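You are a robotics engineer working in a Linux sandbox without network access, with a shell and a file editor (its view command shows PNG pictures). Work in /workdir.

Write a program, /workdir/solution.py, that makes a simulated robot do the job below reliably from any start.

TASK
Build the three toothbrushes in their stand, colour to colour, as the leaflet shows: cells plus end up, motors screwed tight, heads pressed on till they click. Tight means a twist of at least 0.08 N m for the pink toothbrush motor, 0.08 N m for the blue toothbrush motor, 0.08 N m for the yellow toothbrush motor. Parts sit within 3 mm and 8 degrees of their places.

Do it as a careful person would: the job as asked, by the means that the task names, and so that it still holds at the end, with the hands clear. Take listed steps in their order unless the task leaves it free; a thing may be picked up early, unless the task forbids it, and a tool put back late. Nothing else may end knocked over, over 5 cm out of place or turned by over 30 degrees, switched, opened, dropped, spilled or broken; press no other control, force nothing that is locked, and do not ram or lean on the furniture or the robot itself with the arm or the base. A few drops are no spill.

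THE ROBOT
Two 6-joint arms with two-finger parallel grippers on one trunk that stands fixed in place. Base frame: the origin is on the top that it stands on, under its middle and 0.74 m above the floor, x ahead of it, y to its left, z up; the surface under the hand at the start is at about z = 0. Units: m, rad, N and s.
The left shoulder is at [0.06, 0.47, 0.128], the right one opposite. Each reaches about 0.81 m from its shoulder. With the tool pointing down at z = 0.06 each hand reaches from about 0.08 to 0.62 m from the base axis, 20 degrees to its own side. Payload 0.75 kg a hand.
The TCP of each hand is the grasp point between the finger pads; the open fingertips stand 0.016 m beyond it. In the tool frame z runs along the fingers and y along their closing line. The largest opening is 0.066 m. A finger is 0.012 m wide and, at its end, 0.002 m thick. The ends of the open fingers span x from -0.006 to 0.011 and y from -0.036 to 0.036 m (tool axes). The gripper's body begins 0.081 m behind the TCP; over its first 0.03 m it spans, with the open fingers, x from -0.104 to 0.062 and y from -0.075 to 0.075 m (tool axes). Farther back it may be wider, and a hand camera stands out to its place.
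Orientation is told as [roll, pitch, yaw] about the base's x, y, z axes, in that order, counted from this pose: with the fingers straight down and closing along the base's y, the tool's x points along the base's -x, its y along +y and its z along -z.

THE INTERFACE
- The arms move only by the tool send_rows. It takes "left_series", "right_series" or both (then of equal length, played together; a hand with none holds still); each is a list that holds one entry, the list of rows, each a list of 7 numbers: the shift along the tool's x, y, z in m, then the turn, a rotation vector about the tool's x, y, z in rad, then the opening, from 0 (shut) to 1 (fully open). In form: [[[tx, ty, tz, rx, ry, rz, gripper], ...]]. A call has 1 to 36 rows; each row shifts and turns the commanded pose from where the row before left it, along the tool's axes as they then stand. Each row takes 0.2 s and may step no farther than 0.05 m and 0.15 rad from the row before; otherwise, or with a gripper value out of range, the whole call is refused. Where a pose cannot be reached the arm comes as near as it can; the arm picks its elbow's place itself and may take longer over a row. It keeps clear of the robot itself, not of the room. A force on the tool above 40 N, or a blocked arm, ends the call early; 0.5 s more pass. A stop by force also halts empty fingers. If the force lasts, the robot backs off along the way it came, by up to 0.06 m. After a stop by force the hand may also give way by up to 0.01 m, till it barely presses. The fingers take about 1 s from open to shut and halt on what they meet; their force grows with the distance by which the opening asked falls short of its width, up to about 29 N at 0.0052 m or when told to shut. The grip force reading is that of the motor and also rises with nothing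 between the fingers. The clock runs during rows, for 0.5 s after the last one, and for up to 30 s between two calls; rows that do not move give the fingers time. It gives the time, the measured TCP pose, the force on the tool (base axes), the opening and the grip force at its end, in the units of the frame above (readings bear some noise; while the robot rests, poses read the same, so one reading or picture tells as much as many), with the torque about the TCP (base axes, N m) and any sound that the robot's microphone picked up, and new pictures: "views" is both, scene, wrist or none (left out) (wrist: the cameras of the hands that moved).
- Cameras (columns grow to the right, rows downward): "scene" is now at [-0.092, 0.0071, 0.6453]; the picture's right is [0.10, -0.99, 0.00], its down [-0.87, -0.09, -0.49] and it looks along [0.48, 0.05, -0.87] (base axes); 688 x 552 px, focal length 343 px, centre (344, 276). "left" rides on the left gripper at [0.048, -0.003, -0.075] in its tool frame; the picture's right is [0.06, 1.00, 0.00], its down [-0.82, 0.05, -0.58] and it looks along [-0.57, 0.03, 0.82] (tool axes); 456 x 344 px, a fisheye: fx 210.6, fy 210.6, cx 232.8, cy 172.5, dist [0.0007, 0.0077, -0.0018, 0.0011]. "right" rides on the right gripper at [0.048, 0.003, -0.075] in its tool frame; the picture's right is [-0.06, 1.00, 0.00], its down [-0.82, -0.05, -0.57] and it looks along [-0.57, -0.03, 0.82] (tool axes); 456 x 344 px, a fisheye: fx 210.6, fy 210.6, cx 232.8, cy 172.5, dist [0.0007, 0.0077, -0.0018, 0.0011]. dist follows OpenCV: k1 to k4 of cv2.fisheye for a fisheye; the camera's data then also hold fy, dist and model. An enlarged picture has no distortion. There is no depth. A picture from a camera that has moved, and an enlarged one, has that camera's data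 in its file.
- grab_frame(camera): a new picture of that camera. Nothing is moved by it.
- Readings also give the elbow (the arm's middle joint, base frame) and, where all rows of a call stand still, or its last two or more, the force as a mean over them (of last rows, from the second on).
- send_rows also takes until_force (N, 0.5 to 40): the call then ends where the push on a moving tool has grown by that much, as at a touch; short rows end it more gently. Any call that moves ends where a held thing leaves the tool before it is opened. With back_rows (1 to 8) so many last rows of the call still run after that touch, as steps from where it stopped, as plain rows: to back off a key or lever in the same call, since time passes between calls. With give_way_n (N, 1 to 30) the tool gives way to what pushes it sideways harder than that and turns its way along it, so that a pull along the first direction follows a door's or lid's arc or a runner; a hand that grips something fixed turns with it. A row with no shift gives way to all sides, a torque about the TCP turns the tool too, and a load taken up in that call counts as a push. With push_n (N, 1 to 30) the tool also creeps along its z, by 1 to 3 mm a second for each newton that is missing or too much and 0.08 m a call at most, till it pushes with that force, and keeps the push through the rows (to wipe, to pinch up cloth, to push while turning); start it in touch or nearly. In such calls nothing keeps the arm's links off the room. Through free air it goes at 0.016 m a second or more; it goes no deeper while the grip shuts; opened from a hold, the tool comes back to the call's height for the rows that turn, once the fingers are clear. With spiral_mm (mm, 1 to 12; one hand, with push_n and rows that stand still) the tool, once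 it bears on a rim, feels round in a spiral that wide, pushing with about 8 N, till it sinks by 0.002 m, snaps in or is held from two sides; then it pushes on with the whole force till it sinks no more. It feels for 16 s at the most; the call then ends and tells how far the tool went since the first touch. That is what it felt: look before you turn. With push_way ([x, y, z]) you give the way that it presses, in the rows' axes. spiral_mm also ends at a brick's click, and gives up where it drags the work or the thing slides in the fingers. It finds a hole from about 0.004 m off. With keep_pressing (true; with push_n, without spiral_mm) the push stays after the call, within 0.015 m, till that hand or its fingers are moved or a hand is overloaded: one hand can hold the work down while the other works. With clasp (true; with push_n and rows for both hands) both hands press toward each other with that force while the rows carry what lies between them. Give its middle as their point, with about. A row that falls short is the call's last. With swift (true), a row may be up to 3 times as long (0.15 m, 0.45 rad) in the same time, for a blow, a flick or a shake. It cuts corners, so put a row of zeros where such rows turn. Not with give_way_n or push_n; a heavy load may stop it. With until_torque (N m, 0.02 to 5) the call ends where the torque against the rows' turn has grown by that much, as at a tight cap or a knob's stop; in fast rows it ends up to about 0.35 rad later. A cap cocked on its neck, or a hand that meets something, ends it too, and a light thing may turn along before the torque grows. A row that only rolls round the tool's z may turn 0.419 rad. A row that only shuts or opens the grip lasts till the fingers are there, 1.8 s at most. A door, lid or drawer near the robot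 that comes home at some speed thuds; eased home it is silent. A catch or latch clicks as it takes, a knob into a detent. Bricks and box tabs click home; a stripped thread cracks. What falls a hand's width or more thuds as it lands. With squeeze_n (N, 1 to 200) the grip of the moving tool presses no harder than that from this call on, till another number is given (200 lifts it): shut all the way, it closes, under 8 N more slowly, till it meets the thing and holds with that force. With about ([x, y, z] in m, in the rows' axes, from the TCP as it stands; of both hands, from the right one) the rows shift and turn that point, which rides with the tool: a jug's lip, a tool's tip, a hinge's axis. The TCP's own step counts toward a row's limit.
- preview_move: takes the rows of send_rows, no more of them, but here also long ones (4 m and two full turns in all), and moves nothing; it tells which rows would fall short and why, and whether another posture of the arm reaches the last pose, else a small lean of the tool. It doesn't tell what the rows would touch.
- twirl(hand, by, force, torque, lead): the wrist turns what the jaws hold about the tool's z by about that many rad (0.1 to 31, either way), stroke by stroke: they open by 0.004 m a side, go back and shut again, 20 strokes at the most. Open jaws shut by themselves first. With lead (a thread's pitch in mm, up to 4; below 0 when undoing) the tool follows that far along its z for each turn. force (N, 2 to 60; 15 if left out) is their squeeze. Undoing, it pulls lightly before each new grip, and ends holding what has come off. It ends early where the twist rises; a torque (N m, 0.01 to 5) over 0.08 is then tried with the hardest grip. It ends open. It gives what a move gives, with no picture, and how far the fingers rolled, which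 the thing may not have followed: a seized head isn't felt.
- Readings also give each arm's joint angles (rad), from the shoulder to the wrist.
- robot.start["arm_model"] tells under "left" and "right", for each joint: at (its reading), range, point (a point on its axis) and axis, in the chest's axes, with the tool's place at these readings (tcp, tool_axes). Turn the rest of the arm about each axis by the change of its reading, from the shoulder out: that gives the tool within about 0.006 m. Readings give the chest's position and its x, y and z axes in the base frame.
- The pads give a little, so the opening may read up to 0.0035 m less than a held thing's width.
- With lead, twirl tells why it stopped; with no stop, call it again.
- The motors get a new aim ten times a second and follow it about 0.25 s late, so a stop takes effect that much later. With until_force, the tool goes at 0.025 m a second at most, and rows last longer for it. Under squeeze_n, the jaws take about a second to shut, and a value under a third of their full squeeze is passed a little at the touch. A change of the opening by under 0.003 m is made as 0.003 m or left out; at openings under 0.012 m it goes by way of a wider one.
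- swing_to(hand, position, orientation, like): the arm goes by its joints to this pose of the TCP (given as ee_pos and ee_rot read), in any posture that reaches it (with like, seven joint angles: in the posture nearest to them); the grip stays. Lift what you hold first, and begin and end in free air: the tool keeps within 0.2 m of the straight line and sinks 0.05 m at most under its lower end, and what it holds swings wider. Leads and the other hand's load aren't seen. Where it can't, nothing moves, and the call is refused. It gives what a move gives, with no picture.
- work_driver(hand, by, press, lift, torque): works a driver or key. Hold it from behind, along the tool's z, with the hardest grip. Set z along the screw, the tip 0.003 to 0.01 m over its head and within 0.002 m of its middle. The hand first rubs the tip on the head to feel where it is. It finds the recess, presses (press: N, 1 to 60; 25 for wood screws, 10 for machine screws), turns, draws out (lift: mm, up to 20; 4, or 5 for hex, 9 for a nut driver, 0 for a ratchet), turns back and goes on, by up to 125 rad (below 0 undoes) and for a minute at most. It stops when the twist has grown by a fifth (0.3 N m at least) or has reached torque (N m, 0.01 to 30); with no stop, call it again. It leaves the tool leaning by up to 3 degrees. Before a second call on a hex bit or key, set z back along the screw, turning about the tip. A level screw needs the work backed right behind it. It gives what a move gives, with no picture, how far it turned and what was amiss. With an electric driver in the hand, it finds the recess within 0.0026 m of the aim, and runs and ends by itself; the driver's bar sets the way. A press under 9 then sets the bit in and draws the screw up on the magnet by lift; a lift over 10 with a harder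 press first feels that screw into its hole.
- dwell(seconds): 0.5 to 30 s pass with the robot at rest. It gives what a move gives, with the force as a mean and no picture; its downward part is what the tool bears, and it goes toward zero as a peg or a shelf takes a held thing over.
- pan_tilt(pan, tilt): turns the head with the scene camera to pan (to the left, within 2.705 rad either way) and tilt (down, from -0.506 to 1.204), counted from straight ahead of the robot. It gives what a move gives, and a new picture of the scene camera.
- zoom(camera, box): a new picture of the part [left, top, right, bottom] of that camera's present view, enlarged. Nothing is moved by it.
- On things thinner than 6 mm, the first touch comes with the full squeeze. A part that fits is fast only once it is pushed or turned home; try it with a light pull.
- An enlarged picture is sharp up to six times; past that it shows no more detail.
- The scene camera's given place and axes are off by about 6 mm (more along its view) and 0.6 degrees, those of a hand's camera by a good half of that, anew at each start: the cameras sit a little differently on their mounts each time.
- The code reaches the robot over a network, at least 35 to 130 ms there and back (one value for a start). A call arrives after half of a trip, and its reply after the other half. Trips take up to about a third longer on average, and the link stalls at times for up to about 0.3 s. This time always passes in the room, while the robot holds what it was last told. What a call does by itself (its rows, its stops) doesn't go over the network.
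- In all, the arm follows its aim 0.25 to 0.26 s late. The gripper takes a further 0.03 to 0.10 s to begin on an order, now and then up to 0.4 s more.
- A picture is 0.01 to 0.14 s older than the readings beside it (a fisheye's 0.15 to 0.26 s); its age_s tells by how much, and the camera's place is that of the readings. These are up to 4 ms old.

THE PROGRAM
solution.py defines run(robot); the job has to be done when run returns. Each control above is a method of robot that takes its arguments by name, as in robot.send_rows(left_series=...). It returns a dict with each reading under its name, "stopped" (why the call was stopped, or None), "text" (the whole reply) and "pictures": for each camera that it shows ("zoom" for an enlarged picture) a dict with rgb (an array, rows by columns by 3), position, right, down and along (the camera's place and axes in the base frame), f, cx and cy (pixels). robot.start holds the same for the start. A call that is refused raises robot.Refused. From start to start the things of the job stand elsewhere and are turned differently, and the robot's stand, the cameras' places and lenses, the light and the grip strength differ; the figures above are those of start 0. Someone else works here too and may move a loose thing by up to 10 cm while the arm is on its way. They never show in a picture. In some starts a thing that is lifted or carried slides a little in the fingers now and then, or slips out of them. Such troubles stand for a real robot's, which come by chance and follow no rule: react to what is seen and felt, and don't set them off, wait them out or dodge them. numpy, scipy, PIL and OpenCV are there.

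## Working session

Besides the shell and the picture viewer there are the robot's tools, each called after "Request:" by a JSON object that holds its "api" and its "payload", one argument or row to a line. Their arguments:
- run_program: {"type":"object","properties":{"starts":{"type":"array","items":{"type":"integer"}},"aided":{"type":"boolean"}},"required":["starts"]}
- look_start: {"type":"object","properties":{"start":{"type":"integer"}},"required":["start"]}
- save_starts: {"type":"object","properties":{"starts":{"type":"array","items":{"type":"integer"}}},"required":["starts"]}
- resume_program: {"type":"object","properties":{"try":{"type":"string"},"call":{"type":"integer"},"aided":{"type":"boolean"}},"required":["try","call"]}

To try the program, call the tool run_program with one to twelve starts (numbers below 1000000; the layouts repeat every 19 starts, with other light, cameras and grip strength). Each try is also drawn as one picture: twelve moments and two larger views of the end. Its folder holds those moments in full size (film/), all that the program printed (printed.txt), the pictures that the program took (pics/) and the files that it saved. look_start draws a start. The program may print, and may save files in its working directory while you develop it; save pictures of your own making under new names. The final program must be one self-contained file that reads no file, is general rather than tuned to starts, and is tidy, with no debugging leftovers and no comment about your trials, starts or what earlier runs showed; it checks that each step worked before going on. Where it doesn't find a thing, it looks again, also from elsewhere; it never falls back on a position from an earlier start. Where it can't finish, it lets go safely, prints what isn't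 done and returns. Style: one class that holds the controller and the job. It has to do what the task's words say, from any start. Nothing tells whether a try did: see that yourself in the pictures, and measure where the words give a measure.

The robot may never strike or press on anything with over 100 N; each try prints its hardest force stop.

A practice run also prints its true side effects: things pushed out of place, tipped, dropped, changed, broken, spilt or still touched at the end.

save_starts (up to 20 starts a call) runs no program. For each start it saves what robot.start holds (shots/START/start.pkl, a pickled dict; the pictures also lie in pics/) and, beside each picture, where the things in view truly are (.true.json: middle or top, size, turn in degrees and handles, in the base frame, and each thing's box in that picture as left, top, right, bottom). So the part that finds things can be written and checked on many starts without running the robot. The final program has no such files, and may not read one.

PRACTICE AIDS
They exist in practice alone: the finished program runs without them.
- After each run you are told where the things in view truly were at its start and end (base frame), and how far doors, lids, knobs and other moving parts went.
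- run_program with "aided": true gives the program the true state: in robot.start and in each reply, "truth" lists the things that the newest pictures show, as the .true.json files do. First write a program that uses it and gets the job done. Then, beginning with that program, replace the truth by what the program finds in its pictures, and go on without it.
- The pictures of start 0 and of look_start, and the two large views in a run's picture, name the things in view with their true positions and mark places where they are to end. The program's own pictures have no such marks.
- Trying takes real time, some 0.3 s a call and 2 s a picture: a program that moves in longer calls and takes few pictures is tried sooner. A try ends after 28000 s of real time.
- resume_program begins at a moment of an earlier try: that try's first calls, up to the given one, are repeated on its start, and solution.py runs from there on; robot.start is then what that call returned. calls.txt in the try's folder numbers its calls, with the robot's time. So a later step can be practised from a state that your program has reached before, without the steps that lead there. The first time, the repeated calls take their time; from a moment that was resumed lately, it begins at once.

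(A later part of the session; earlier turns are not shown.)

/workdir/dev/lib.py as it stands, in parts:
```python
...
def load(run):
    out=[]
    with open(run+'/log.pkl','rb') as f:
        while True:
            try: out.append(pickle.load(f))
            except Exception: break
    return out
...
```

Request:
{"api": "run_program", "payload": {
  "starts": [0,2,15],
  "aided": true
}}

```text
start 0: the program ran to its end; ended at 55 s after 39 calls; force stops 0; side effects: none; picture: runs/006_start0/film.png
truly, at the start (base frame, m): pink toothbrush handle middle [0.291, 0.211, 0.049], turned -90.0 degrees; toothbrush dry cell middle [0.203, 0.179, 0.039], turned 28.0 degrees; pink name ring middle [0.189, -0.146, 0.018], turned -47.0 degrees; blue toothbrush handle middle [0.348, 0.401, 0.012], turned -138.0 degrees; toothbrush dry cell middle [0.201, 0.211, 0.039], turned -90.0 degrees; blue name ring middle [0.227, 0.139, 0.018], turned 57.0 degrees; yellow toothbrush handle middle [0.25, 0.182, 0.049], turned -102.0 degrees; toothbrush dry cell middle [0.254, 0.255, 0.039], turned 134.0 degrees; yellow name ring middle [0.171, -0.227, 0.018], turned -90.0 degrees; pink toothbrush motor middle [0.351, -0.24, 0.012], turned 32.0 degrees; pink bristled brush head middle [0.229, -0.171, 0.052], turned -90.0 degrees; blue toothbrush motor middle [0.285, 0.088, 0.026], turned 148.0 degrees; blue bristled brush head middle [0.229, -0.227, 0.052], turned -90.0 degrees; yellow toothbrush motor middle [0.267, -0.18, 0.026], turned -168.0 degrees; yellow bristled brush head middle [0.229, -0.115, 0.052], turned -90.0 degrees; toothbrush leaflet middle [0.448, 0.025, 0.133], turned -90.0 degrees
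truly, at the end (base frame, m): pink toothbrush handle middle [0.291, 0.211, 0.049], turned -90.0 degrees; toothbrush dry cell middle [0.203, 0.179, 0.039], turned 28.0 degrees; pink name ring middle [0.189, -0.146, 0.018], turned -47.0 degrees; blue toothbrush handle middle [0.348, 0.401, 0.012], turned -138.0 degrees; toothbrush dry cell middle [0.201, 0.211, 0.039], turned -90.0 degrees; blue name ring middle [0.227, 0.139, 0.018], turned 57.0 degrees; yellow toothbrush handle middle [0.25, 0.182, 0.049], turned -102.0 degrees; toothbrush dry cell middle [0.254, 0.255, 0.039], turned 134.0 degrees; yellow name ring middle [0.171, -0.227, 0.018], turned -90.0 degrees; pink toothbrush motor middle [0.351, -0.24, 0.012], turned 32.0 degrees; pink bristled brush head middle [0.229, -0.171, 0.052], turned -90.0 degrees; blue toothbrush motor middle [0.285, 0.088, 0.026], turned 148.0 degrees; blue bristled brush head middle [0.229, -0.227, 0.052], turned -90.0 degrees; yellow toothbrush motor middle [0.267, -0.18, 0.026], turned -168.0 degrees; yellow bristled brush head middle [0.229, -0.115, 0.052], turned -90.0 degrees; small yellow t-shirt middle [0.349, -0.401, 0.032], its own corners (two of the hem, then the upper outer ends) [[0.27, -0.405, 0.001], [0.342, -0.397, 0.001], [0.398, -0.499, 0.001], [0.294, -0.324, 0.001]], the middle of its top edge [0.433, -0.423, 0.005], 20% lying open
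T0 1798326833.408046
T1 1798326971.3775358 137.96949005126953 55.3

start 2: the program ran to its end; ended at 54 s after 39 calls; force stops 0; side effects: none; picture: runs/006_start2/film.png
truly, at the start (base frame, m): pink toothbrush handle middle [0.195, 0.156, 0.049], turned -45.0 degrees; toothbrush dry cell middle [0.114, -0.056, 0.039], turned -158.0 degrees; pink name ring middle [0.116, 0.069, 0.018], turned -153.0 degrees; blue toothbrush handle middle [0.306, 0.256, 0.035], turned 89.0 degrees; toothbrush dry cell middle [0.09, 0.165, 0.039], turned 70.0 degrees; blue name ring middle [0.219, -0.262, 0.018], turned 70.0 degrees; yellow toothbrush handle middle [0.244, -0.072, 0.049], turned -83.0 degrees; toothbrush dry cell middle [0.102, 0.258, 0.025], turned 107.0 degrees; yellow name ring middle [0.237, -0.336, 0.004], turned 118.0 degrees; pink toothbrush motor middle [0.278, -0.281, 0.027], turned 49.0 degrees; pink bristled brush head middle [0.179, -0.221, 0.052], turned -90.0 degrees; blue toothbrush motor middle [0.254, -0.141, 0.027], turned 150.0 degrees; blue bristled brush head middle [0.179, -0.277, 0.052], turned -90.0 degrees; yellow toothbrush motor middle [0.241, -0.221, 0.055], turned -90.0 degrees; yellow bristled brush head middle [0.179, -0.165, 0.052], turned -90.0 degrees; toothbrush leaflet middle [0.393, -0.025, 0.133], turned -90.0 degrees
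truly, at the end (base frame, m): pink toothbrush handle middle [0.195, 0.156, 0.049], turned -45.0 degrees; toothbrush dry cell middle [0.114, -0.056, 0.039], turned -158.0 degrees; pink name ring middle [0.116, 0.069, 0.018], turned -153.0 degrees; blue toothbrush handle middle [0.306, 0.256, 0.035], turned 89.0 degrees; toothbrush dry cell middle [0.09, 0.165, 0.039], turned 70.0 degrees; blue name ring middle [0.219, -0.262, 0.018], turned 70.0 degrees; yellow toothbrush handle middle [0.244, -0.072, 0.049], turned -83.0 degrees; toothbrush dry cell middle [0.102, 0.258, 0.025], turned 107.0 degrees; yellow name ring middle [0.237, -0.336, 0.004], turned 118.0 degrees; pink toothbrush motor middle [0.278, -0.281, 0.027], turned 49.0 degrees; pink bristled brush head middle [0.179, -0.221, 0.052], turned -90.0 degrees; blue toothbrush motor middle [0.254, -0.141, 0.027], turned 150.0 degrees; blue bristled brush head middle [0.179, -0.277, 0.052], turned -90.0 degrees; yellow toothbrush motor middle [0.241, -0.221, 0.055], turned -90.0 degrees; yellow bristled brush head middle [0.179, -0.165, 0.052], turned -90.0 degrees; small yellow t-shirt middle [0.299, -0.451, 0.032], its own corners (two of the hem, then the upper outer ends) [[0.22, -0.455, 0.001], [0.292, -0.447, 0.001], [0.348, -0.549, 0.001], [0.244, -0.374, 0.001]], the middle of its top edge [0.383, -0.473, 0.005], 20% lying open
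T0 1798326833.8273568
T1 1798326960.272169 126.4448127746582 53.4

start 15: the program ran to its end; ended at 54 s after 39 calls; force stops 0; side effects: none; picture: runs/006_start15/film.png
truly, at the start (base frame, m): pink toothbrush handle middle [0.341, 0.261, 0.049], turned -90.0 degrees; toothbrush dry cell middle [0.221, 0.082, 0.039], turned -96.0 degrees; pink name ring middle [0.226, 0.209, 0.018], turned 130.0 degrees; blue toothbrush handle middle [0.439, 0.364, 0.012], turned 87.0 degrees; toothbrush dry cell middle [0.187, 0.276, 0.039], turned 170.0 degrees; blue name ring middle [0.245, -0.126, 0.018], turned -168.0 degrees; yellow toothbrush handle middle [0.356, 0.04, 0.049], turned -79.0 degrees; toothbrush dry cell middle [0.172, 0.327, 0.025], turned -62.0 degrees; yellow name ring middle [0.187, -0.203, 0.018], turned 148.0 degrees; pink toothbrush motor middle [0.355, -0.192, 0.026], turned 157.0 degrees; pink bristled brush head middle [0.279, -0.121, 0.052], turned -90.0 degrees; blue toothbrush motor middle [0.341, -0.065, 0.055], turned -90.0 degrees; blue bristled brush head middle [0.279, -0.177, 0.052], turned -90.0 degrees; yellow toothbrush motor middle [0.341, -0.121, 0.055], turned -90.0 degrees; yellow bristled brush head middle [0.279, -0.065, 0.052], turned -90.0 degrees; stone toothbrush stand middle [0.281, 0.07, 0.032], turned -90.0 degrees
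truly, at the end (base frame, m): pink toothbrush handle middle [0.341, 0.261, 0.049], turned -90.0 degrees; toothbrush dry cell middle [0.221, 0.082, 0.039], turned -96.0 degrees; pink name ring middle [0.226, 0.209, 0.018], turned 130.0 degrees; blue toothbrush handle middle [0.439, 0.364, 0.012], turned 87.0 degrees; toothbrush dry cell middle [0.187, 0.276, 0.039], turned 170.0 degrees; blue name ring middle [0.245, -0.126, 0.018], turned -168.0 degrees; yellow toothbrush handle middle [0.356, 0.04, 0.049], turned -79.0 degrees; toothbrush dry cell middle [0.172, 0.327, 0.025], turned -62.0 degrees; yellow name ring middle [0.187, -0.203, 0.018], turned 148.0 degrees; pink toothbrush motor middle [0.355, -0.192, 0.026], turned 157.0 degrees; pink bristled brush head middle [0.279, -0.121, 0.052], turned -90.0 degrees; blue toothbrush motor middle [0.341, -0.065, 0.055], turned -90.0 degrees; blue bristled brush head middle [0.279, -0.177, 0.052], turned -90.0 degrees; yellow toothbrush motor middle [0.341, -0.121, 0.055], turned -90.0 degrees; yellow bristled brush head middle [0.279, -0.065, 0.052], turned -90.0 degrees; small yellow t-shirt middle [0.399, -0.351, 0.032], its own corners (two of the hem, then the upper outer ends) [[0.32, -0.355, 0.001], [0.392, -0.347, 0.001], [0.448, -0.449, 0.001], [0.344, -0.274, 0.001]], the middle of its top edge [0.483, -0.373, 0.005], 20% lying open
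T0 1798326832.496556
T1 1798326958.178247 125.68169116973877 54.1
```

```bash
cd /workdir; tail -n 5 runs/00[678]*/printed.txt
```

```text
==> runs/006_start0/printed.txt <==
T0 1798326833.408046
T1 1798326971.3775358 137.96949005126953 55.3

==> runs/006_start15/printed.txt <==
T0 1798326832.496556
T1 1798326958.178247 125.68169116973877 54.1

==> runs/006_start2/printed.txt <==
T0 1798326833.8273568
T1 1798326960.272169 126.4448127746582 53.4
```

```bash
cd /workdir; ls runs/006_start0/pics | grep png | tr '\n' ' '; cat runs/006_start0/pics/002_zoom.json; cat > dev/sheet.py <<'E'
import cv2,sys,numpy as np,os
def sheet(files,out,cols=4,w=456,h=344):
    ims=[]
    for f in files:
        im=cv2.imread(f) if isinstance(f,str) else f
        s=min(w/im.shape[1],h/im.shape[0])
        im=cv2.resize(im,None,fx=s,fy=s,interpolation=cv2.INTER_AREA if s<1 else cv2.INTER_CUBIC)
        c=np.zeros((h,w,3),np.uint8); c[:im.shape[0],:im.shape[1]]=im[:h,:w]
        if isinstance(f,str): cv2.putText(c,os.path.basename(f)[:-4],(3,14),0,0.5,(0,255,255),1)
        ims.append(c)
    while len(ims)%cols: ims.append(np.zeros((h,w,3),np.uint8))
    cv2.imwrite(out,np.vstack([np.hstack(ims[i:i+cols]) for i in range(0,len(ims),cols)]))
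if __name__=='__main__':
    sheet(sys.argv[5:],sys.argv[1],int(sys.argv[2]),int(sys.argv[3]),int(sys.argv[4]))
E
python3 dev/sheet.py v/a.png 4 456 344 $(ls runs/006_start0/pics/*.png | sed -n '4,19p')
```

```text
000_left.png 000_right.png 000_scene.png 002_left.png 003_zoom.png 004_left.png 005_left.png 007_zoom.png 008_left.png 009_left.png 010_zoom.png 011_left.png 013_scene.png 014_left.png 015_left.png 016_left.png 018_left.png 019_left.png 020_left.png 022_left.png 023_left.png 026_right.png 027_zoom.png 028_right.png 029_right.png 030_zoom.png 031_right.png 033_right.png 034_zoom.png 035_right.png 036_scene.png 037_right.png 038_right.png 039_right.png 041_right.png 042_right.png 043_right.png 045_right.png 046_right.png cat: runs/006_start0/pics/002_zoom.json: No such file or directory
```

View /workdir/v/a.png

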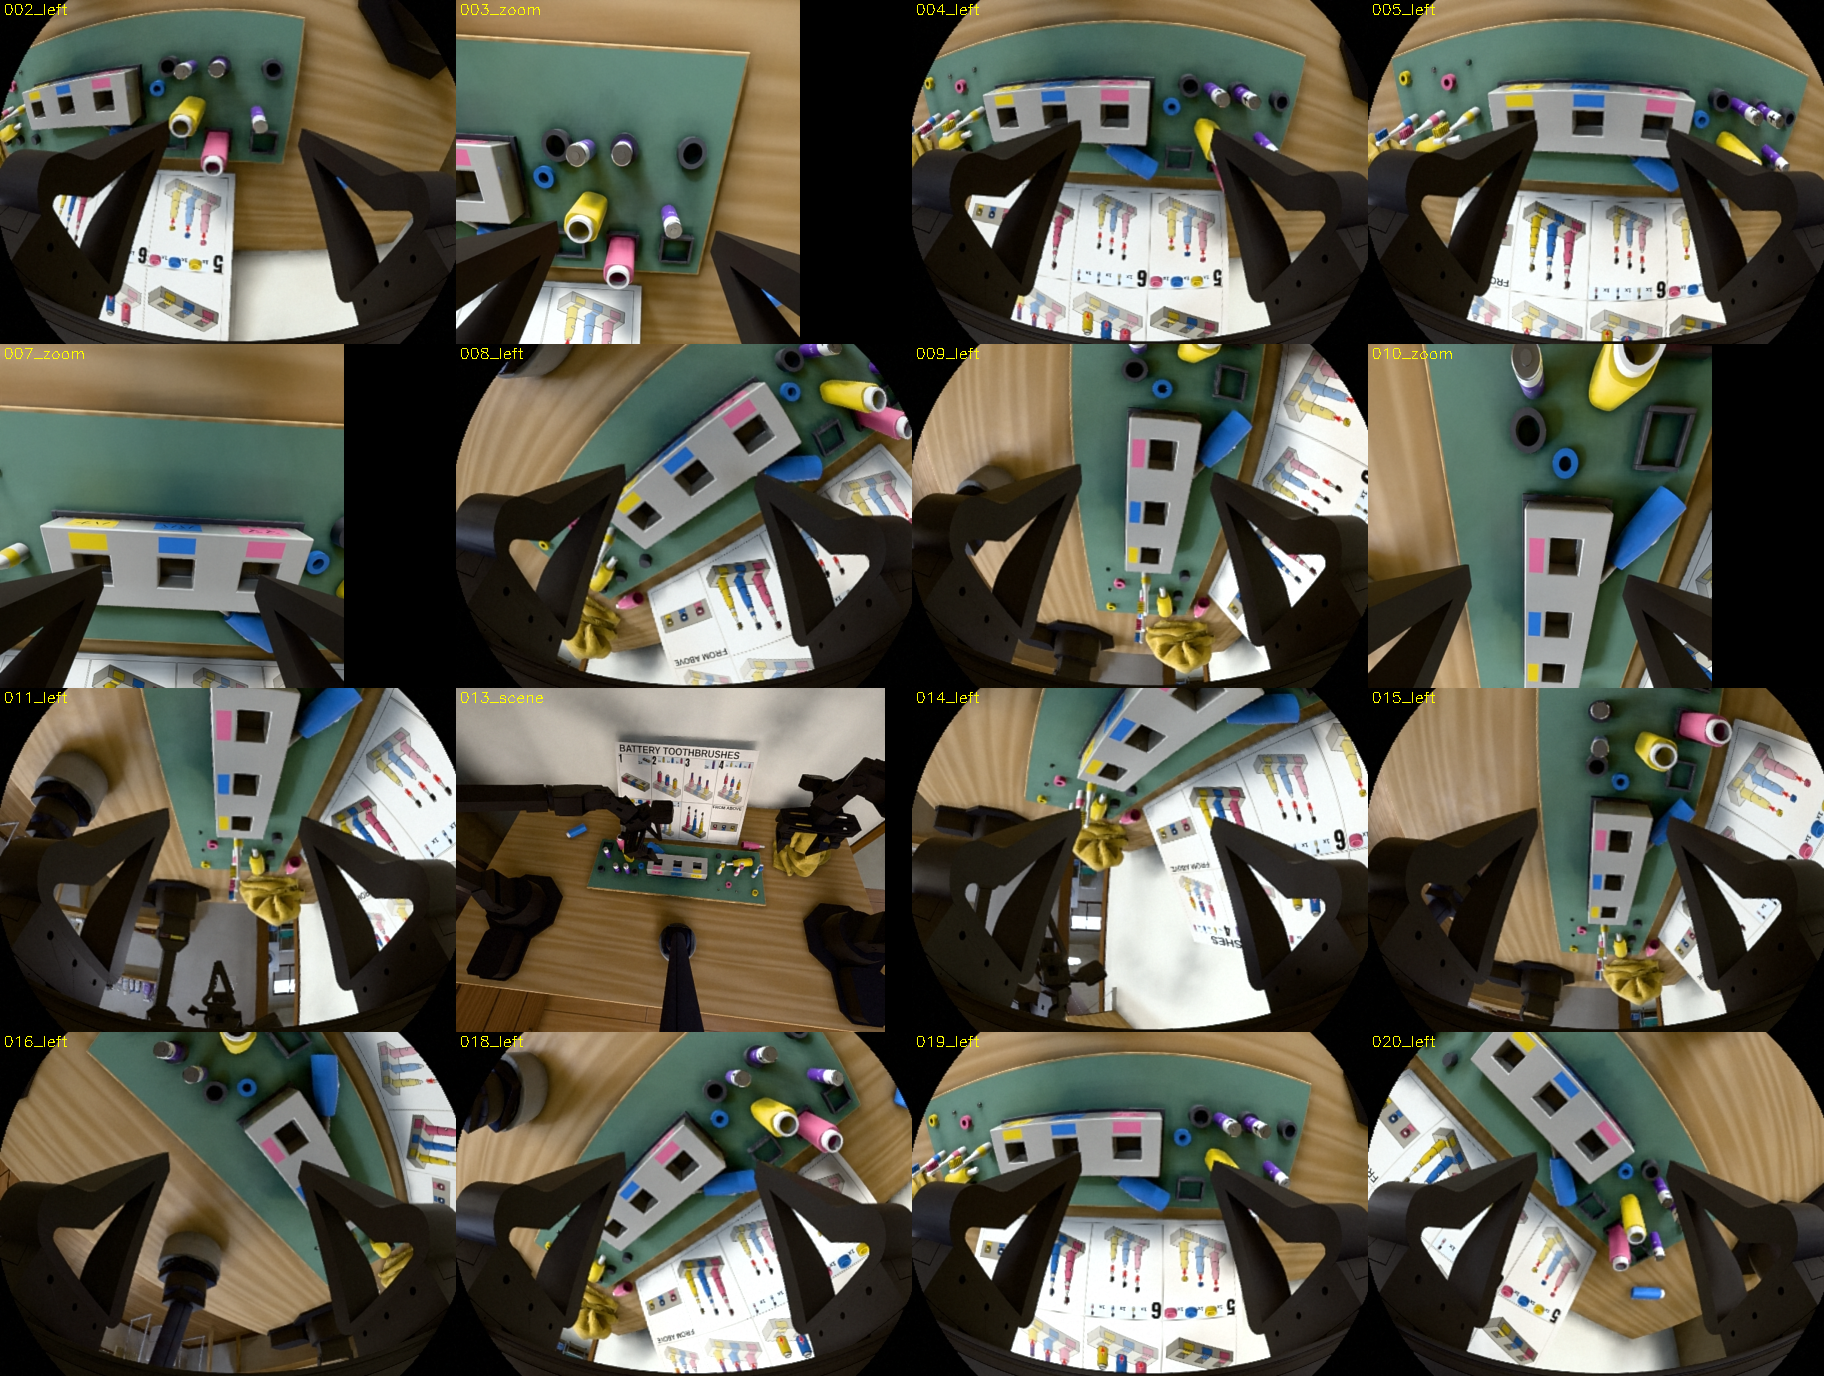

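```bash
cd /workdir; cat runs/006_start0/pics/005_left.json; echo; cat runs/006_start0/pics/007_zoom.json; echo; python3 - <<'E'
import sys; sys.path.insert(0,'dev')
from lib import *
import cv2
L=load('runs/006_start0')
for n,name,kw,d,t in L[:9]:
    print(n,name,round(t,1),d.get('t'),list(d['pictures']), d['text'][:100] if name=='zoom' else '')
print(cv2.imread('runs/006_start0/pics/007_zoom.png').shape)
E
python3 dev/sheet.py v/a.png 2 912 688 runs/006_start0/pics/005_left.png runs/006_start0/pics/007_zoom.png runs/006_start2/pics/*_right.png(N) 2>/dev/null || python3 dev/sheet.py v/a.png 2 912 688 runs/006_start0/pics/005_left.png runs/006_start0/pics/007_zoom.png
```

```text
{"position": [0.1623, 0.0193, 0.2142], "right": [-0.0585, 0.9983, 0.0042], "down": [0.8143, 0.0453, 0.5787], "along": [0.5774, 0.0373, -0.8156], "f": 210.6, "cx": 232.8, "cy": 172.5, "fy": 210.6, "dist": [0.0007, 0.0077, -0.0018, 0.0011], "model": "fisheye", "age_s": 0.197}
{"position": [0.1627, 0.0186, 0.2143], "right": [-0.0584, 0.9983, 0.0035], "down": [0.8143, 0.0456, 0.5786], "along": [0.5774, 0.0367, -0.8156], "f": 316.6, "cx": 235.1, "cy": 375.6, "age_s": 0.193}
0 start 0.0 0.0 ['scene', 'right', 'left'] 
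1 send_rows 2.4 1.6 [] 
2 send_rows 5.3 2.9 ['left'] 
3 zoom 6.5 None ['zoom'] 1.50 times; it has an f, cx and cy of its own
4 send_rows 9.5 4.3 ['left'] 
5 send_rows 12.1 5.3 ['left'] 
6 zoom 13.3 None ['zoom'] 1.50 times; it has an f, cx and cy of its own
7 send_rows 17.4 7.4 ['left'] 
8 send_rows 21.2 9.2 ['left'] 
(456, 456, 3)bash: syntax error near unexpected token `('
bash: `python3 dev/sheet.py v/a.png 2 912 688 runs/006_start0/pics/005_left.png runs/006_start0/pics/007_zoom.png runs/006_start2/pics/*_right.png(N) 2>/dev/null || python3 dev/sheet.py v/a.png 2 912 688 runs/006_start0/pics/005_left.png runs/006_start0/pics/007_zoom.png'
```

```bash
cd /workdir; cat > dev/cam.py <<'E'
import json, cv2, numpy as np
def loadpic(path):
    p=json.load(open(path[:-4]+'.json')); p['rgb']=cv2.imread(path)[...,::-1].copy()
    for k in('position','right','down','along','dist'):
        if k in p: p[k]=np.array(p[k],float)
    return p
def campose(p):
    R=np.stack([p['right'],p['down'],p['along']],1); u,_,v=np.linalg.svd(R)
    T=np.eye(4); T[:3,:3]=u@v; T[:3,3]=p['position']; return T
def proj(p,T,X):
    c=(np.asarray(X,float)-T[:3,3])@T[:3,:3]
    if p.get('model')=='fisheye':
        r=np.hypot(c[...,0],c[...,1])+1e-12; th=np.arctan2(r,c[...,2]); k=p['dist']; t2=th*th
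        s=th*(1+t2*(k[0]+t2*(k[1]+t2*(k[2]+t2*k[3]))))/r
    else: s=1/np.maximum(c[...,2],1e-6)
    return np.stack([p['f']*s*c[...,0]+p['cx'],p['f']*s*c[...,1]+p['cy']],-1)
def ortho(p,T,z,x0,x1,y0,y1,res=0.0002):
    xs=np.arange(x1,x0,-res); ys=np.arange(y1,y0,-res)
    X=np.stack([*np.meshgrid(xs,ys,indexing='ij'),np.full((len(xs),len(ys)),z)],-1)
    uv=proj(p,T,X).astype(np.float32)
    return cv2.remap(p['rgb'],uv[...,0],uv[...,1],cv2.INTER_CUBIC)
E
python3 - <<'E'
import sys; sys.path.insert(0,'dev')
from cam import *
from scipy.optimize import least_squares
from scipy.spatial.transform import Rotation as Rot
P={k:loadpic(f'runs/004_start0/pics/00{k}_zoom.png') for k in (6,7,8)}
x0,y0=0.231,0.02
obs=[(7,(x0+0.03,y0+0.094,0.05),(777-688,143)),(7,(x0+0.03,y0-0.094,0.05),(1311-688,190)),(7,(x0-0.03,y0+0.094,0.05),(752-688,291)),(7,(x0-0.03,y0-0.094,0.05),(1307-688,345)),
 (6,(0.254,0.255,0.064),(172,245)),(6,(0.201,0.211,0.064),(262,390)),(6,(0.203,0.179,0.064),(356,394)),(6,(0.291,0.211,0.084),(306,136)),(6,(0.25,0.182,0.084),(364,242)),(6,(0.227,0.139,0.022),(500,401)),
 (8,(0.189,-0.146,0.022),(1592-1376,431)),(8,(0.171,-0.227,0.022),(1836-1376,505))]
T0=campose(P[7])
def mkT(x):
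    T=T0.copy(); T[:3,:3]=Rot.from_rotvec(x[:3]).as_matrix()@T0[:3,:3]; T[:3,3]+=x[3:]; return T
f=lambda x:np.concatenate([proj(P[k],mkT(x),X)-uv for k,X,uv in obs]+[x[:3]/0.01,x[3:]/0.006])
r=least_squares(f,np.zeros(6)); print(r.x,r.fun.round(1))
T=mkT(r.x)
def grid(im,x1,y1,res):
    im=im.copy()
    for i in range(-40,40):
        y=int(round((y1-y0-i*0.01)/res)); x=int(round((x1-x0-i*0.01)/res))
        cv2.line(im,(y,0),(y,12),(255,255,0),1); cv2.putText(im,str(i),(y-8,24),0,0.35,(255,255,0),1)
        cv2.line(im,(0,x),(12,x),(255,255,0),1); cv2.putText(im,str(i),(14,x+4),0,0.35,(255,255,0),1)
    return im
res=1/3000
a=np.max([ortho(P[k],T,0.014,x0-0.12,x0+0.12,y0-0.31,y0+0.31,res) for k in P],0)
b=ortho(P[7],T,0.05,x0-0.04,x0+0.04,y0-0.103,y0+0.103,res/3)
cv2.imwrite('v/a.png',np.vstack([grid(a,x0+0.12,y0+0.31,res)[:,:1850],grid(b,x0+0.04,y0+0.103,res/3)[:,:1850]])[...,::-1])
E
```

```text
[-0.00117159 -0.00415169  0.0001038   0.00063207  0.00317101  0.00093227] [ 0.9 -1.2 -0.2  0.  -0.8  1.4  0.3 -0.1 -0.3  0.3 -1.5 -0.1 -0.3 -0.6
  0.9  0.5  0.8  0.7  0.5 -0.9 -0.6  0.5  0.3 -0.6 -0.1 -0.4  0.   0.1
  0.5  0.2]
```

View /workdir/v/a.png

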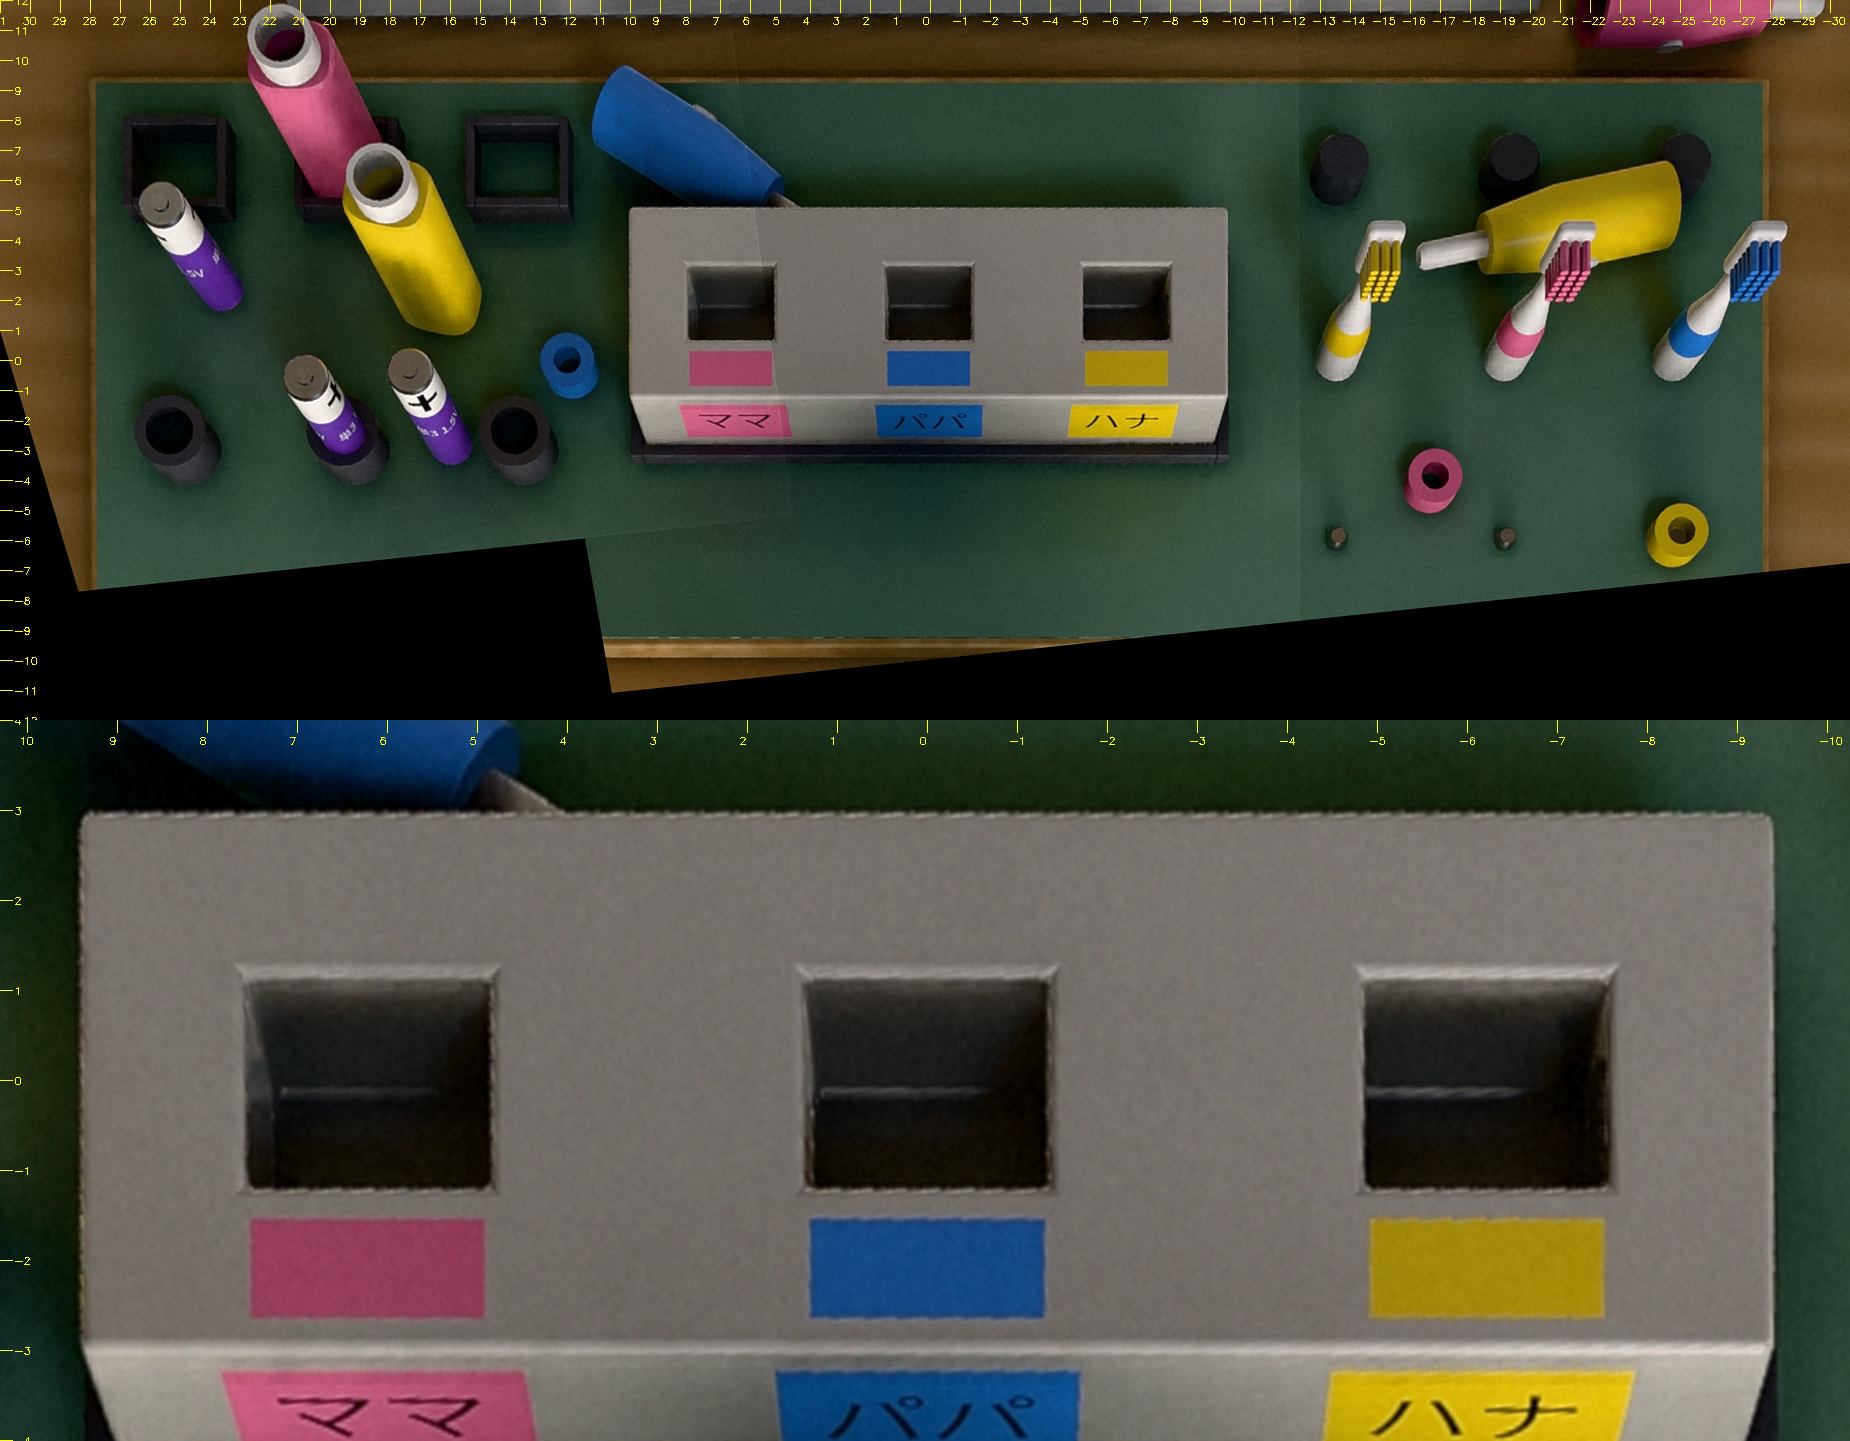

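```bash
cd /workdir; python3 - <<'E'
import sys; sys.path.insert(0,'dev')
from sheet import *
fs=[]
for s in range(1,19):
    fs.append(cv2.imread(f'shots/{s}/pics/000_{"left" if s%2 else "right"}.png')[:200])
sheet(fs,'v/a.png',3,456,200)
E
```

```text
(no output)
```

View /workdir/v/a.png

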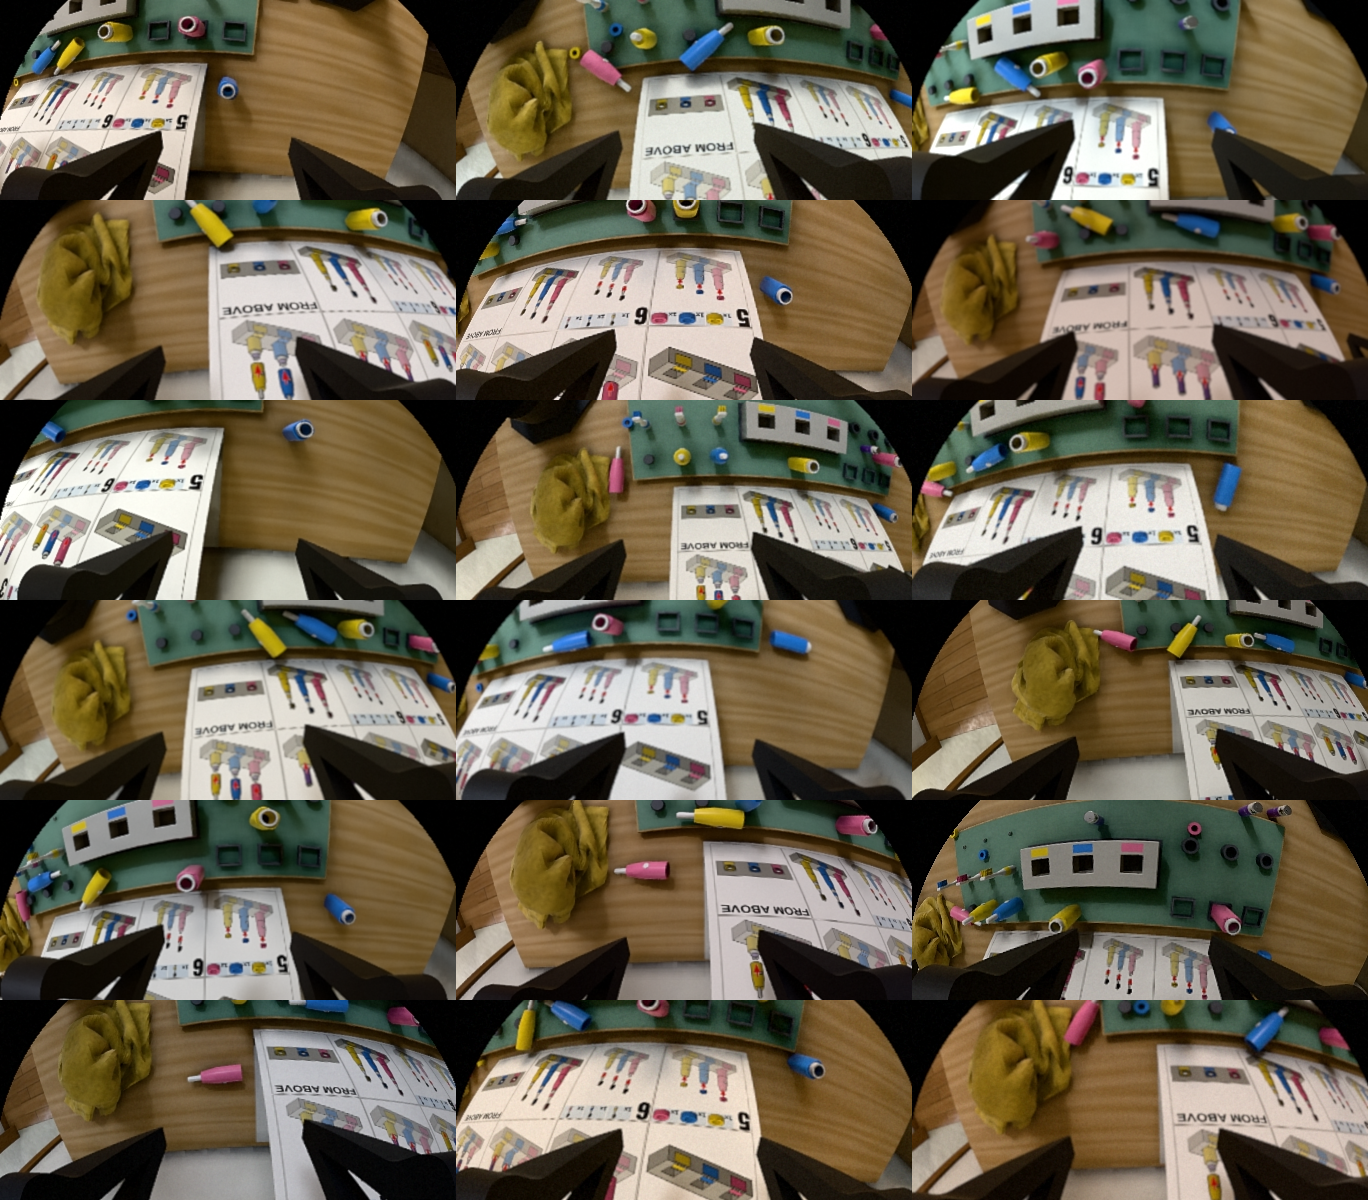

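```bash
cd /workdir; python3 - <<'E'
import sys; sys.path.insert(0,'dev')
from cam import *
import glob
np.set_printoptions(precision=2,suppress=True,linewidth=200)
# green mat colour and hue histograms after balancing on the mat
H=np.zeros((100,180))
for s in range(19):
    out=[]
    for c in ('scene','left','right'):
        p=loadpic(f'shots/{s}/pics/000_{c}.png'); im=p['rgb']
        hsv=cv2.cvtColor(im,cv2.COLOR_RGB2HSV)
        m=(hsv[...,0]>50)&(hsv[...,0]<95)&(hsv[...,1]>45)&(hsv[...,2]>35)
        m=cv2.erode(m.astype(np.uint8),np.ones((3,3)))>0
        g=np.median(im[m],0) if m.sum()>50 else np.ones(3)
        w=(hsv[...,1]<50)&(hsv[...,2]>150)&(hsv[...,2]<245); w=np.median(im[w],0)
        out.append(f'{g} {g/g[1]} w{w/w[1]} {(g/g[1])/(w/w[1])}')
    if s<8: print(s,' | '.join(out))
for f in glob.glob('runs/006_start*/pics/*.png')+glob.glob('runs/004_start0/pics/00[678]*.png'):
    im=cv2.imread(f)[...,::-1].astype(np.float32)
    hsv=cv2.cvtColor(im.astype(np.uint8),cv2.COLOR_RGB2HSV)
    m=(hsv[...,0]>50)&(hsv[...,0]<95)&(hsv[...,1]>45)&(hsv[...,2]>35)
    if m.sum()<2000: continue
    g=np.median(im[m],0); im=im*(np.array([60,95,80])/g)
    hsv=cv2.cvtColor(im/255,cv2.COLOR_RGB2HSV) if 0 else cv2.cvtColor((im/255).astype(np.float32),cv2.COLOR_RGB2HSV)
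    k=hsv[...,2]>0.22
    H+=np.histogram2d(hsv[...,1][k],hsv[...,0][k],bins=[100,180],range=[[0,1],[0,360]])[0]
v=np.log1p(H); v=(v/v.max()*255).astype(np.uint8)
v=cv2.applyColorMap(cv2.resize(v,None,fx=6,fy=5,interpolation=0),cv2.COLORMAP_INFERNO)
for h in range(0,360,20): cv2.putText(v,str(h),(h*3,12),0,0.4,(255,255,255)); cv2.line(v,(h*3,0),(h*3,500),(60,60,60))
for s in range(1,10): cv2.putText(v,str(s/10),(0,s*50),0,0.4,(255,255,255)); cv2.line(v,(0,s*50),(1080,s*50),(60,60,60))
cv2.imwrite('v/a.png',v)
E
```

```text
0 [45. 72. 56.] [0.62 1.   0.78] w[1.04 1.   0.94] [0.6  1.   0.83] | [58. 85. 73.] [0.68 1.   0.86] w[1.   1.   0.96] [0.69 1.   0.89] | [67. 98. 84.] [0.68 1.   0.86] w[0.98 1.   0.97] [0.7  1.   0.88]
1 [61. 90. 78.] [0.68 1.   0.87] w[1.02 1.   0.95] [0.66 1.   0.92] | [71. 96. 79.] [0.74 1.   0.82] w[1.05 1.   0.93] [0.7  1.   0.88] | [70. 98. 85.] [0.71 1.   0.87] w[1.03 1.   0.97] [0.7  1.   0.89]
2 [35. 57. 39.] [0.61 1.   0.68] w[1.08 1.   0.91] [0.57 1.   0.75] | [54. 77. 58.] [0.7  1.   0.75] w[1.04 1.   0.95] [0.67 1.   0.79] | [58. 85. 67.] [0.68 1.   0.79] w[1.   1.   0.94] [0.69 1.   0.84]
3 [63. 91. 77.] [0.69 1.   0.85] w[1.04 1.   0.92] [0.67 1.   0.92] | [ 66. 102.  89.] [0.65 1.   0.87] w[0.98 1.   0.97] [0.66 1.   0.9 ] | [65. 96. 78.] [0.68 1.   0.81] w[1.06 1.   0.91] [0.64 1.   0.89]
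4 [56. 83. 74.] [0.67 1.   0.89] w[1.03 1.   0.98] [0.65 1.   0.91] | [53. 77. 64.] [0.69 1.   0.83] w[1.07 1.   0.95] [0.64 1.   0.87] | [67. 97. 86.] [0.69 1.   0.89] w[1.02 1.   0.98] [0.68 1.   0.91]
5 [ 78. 106.  86.] [0.74 1.   0.81] w[1.06 1.   0.88] [0.69 1.   0.92] | [71. 94. 79.] [0.76 1.   0.84] w[1.07 1.   0.97] [0.7  1.   0.87] | [ 87. 117.  99.] [0.74 1.   0.85] w[1.05 1.   0.92] [0.71 1.   0.92]
6 [50. 77. 65.] [0.65 1.   0.84] w[1.05 1.   0.92] [0.62 1.   0.91] | [54. 75. 63.] [0.72 1.   0.84] w[1.08 1.   0.95] [0.67 1.   0.88] | [58. 77. 64.] [0.75 1.   0.83] w[1.11 1.   0.94] [0.68 1.   0.88]
7 [55. 88. 69.] [0.62 1.   0.78] w[0.98 1.   0.94] [0.64 1.   0.83] | [51. 82. 64.] [0.62 1.   0.78] w[1.   1.   0.94] [0.63 1.   0.83] | [68. 93. 70.] [0.73 1.   0.75] w[1.04 1.   0.91] [0.7  1.   0.83]
```

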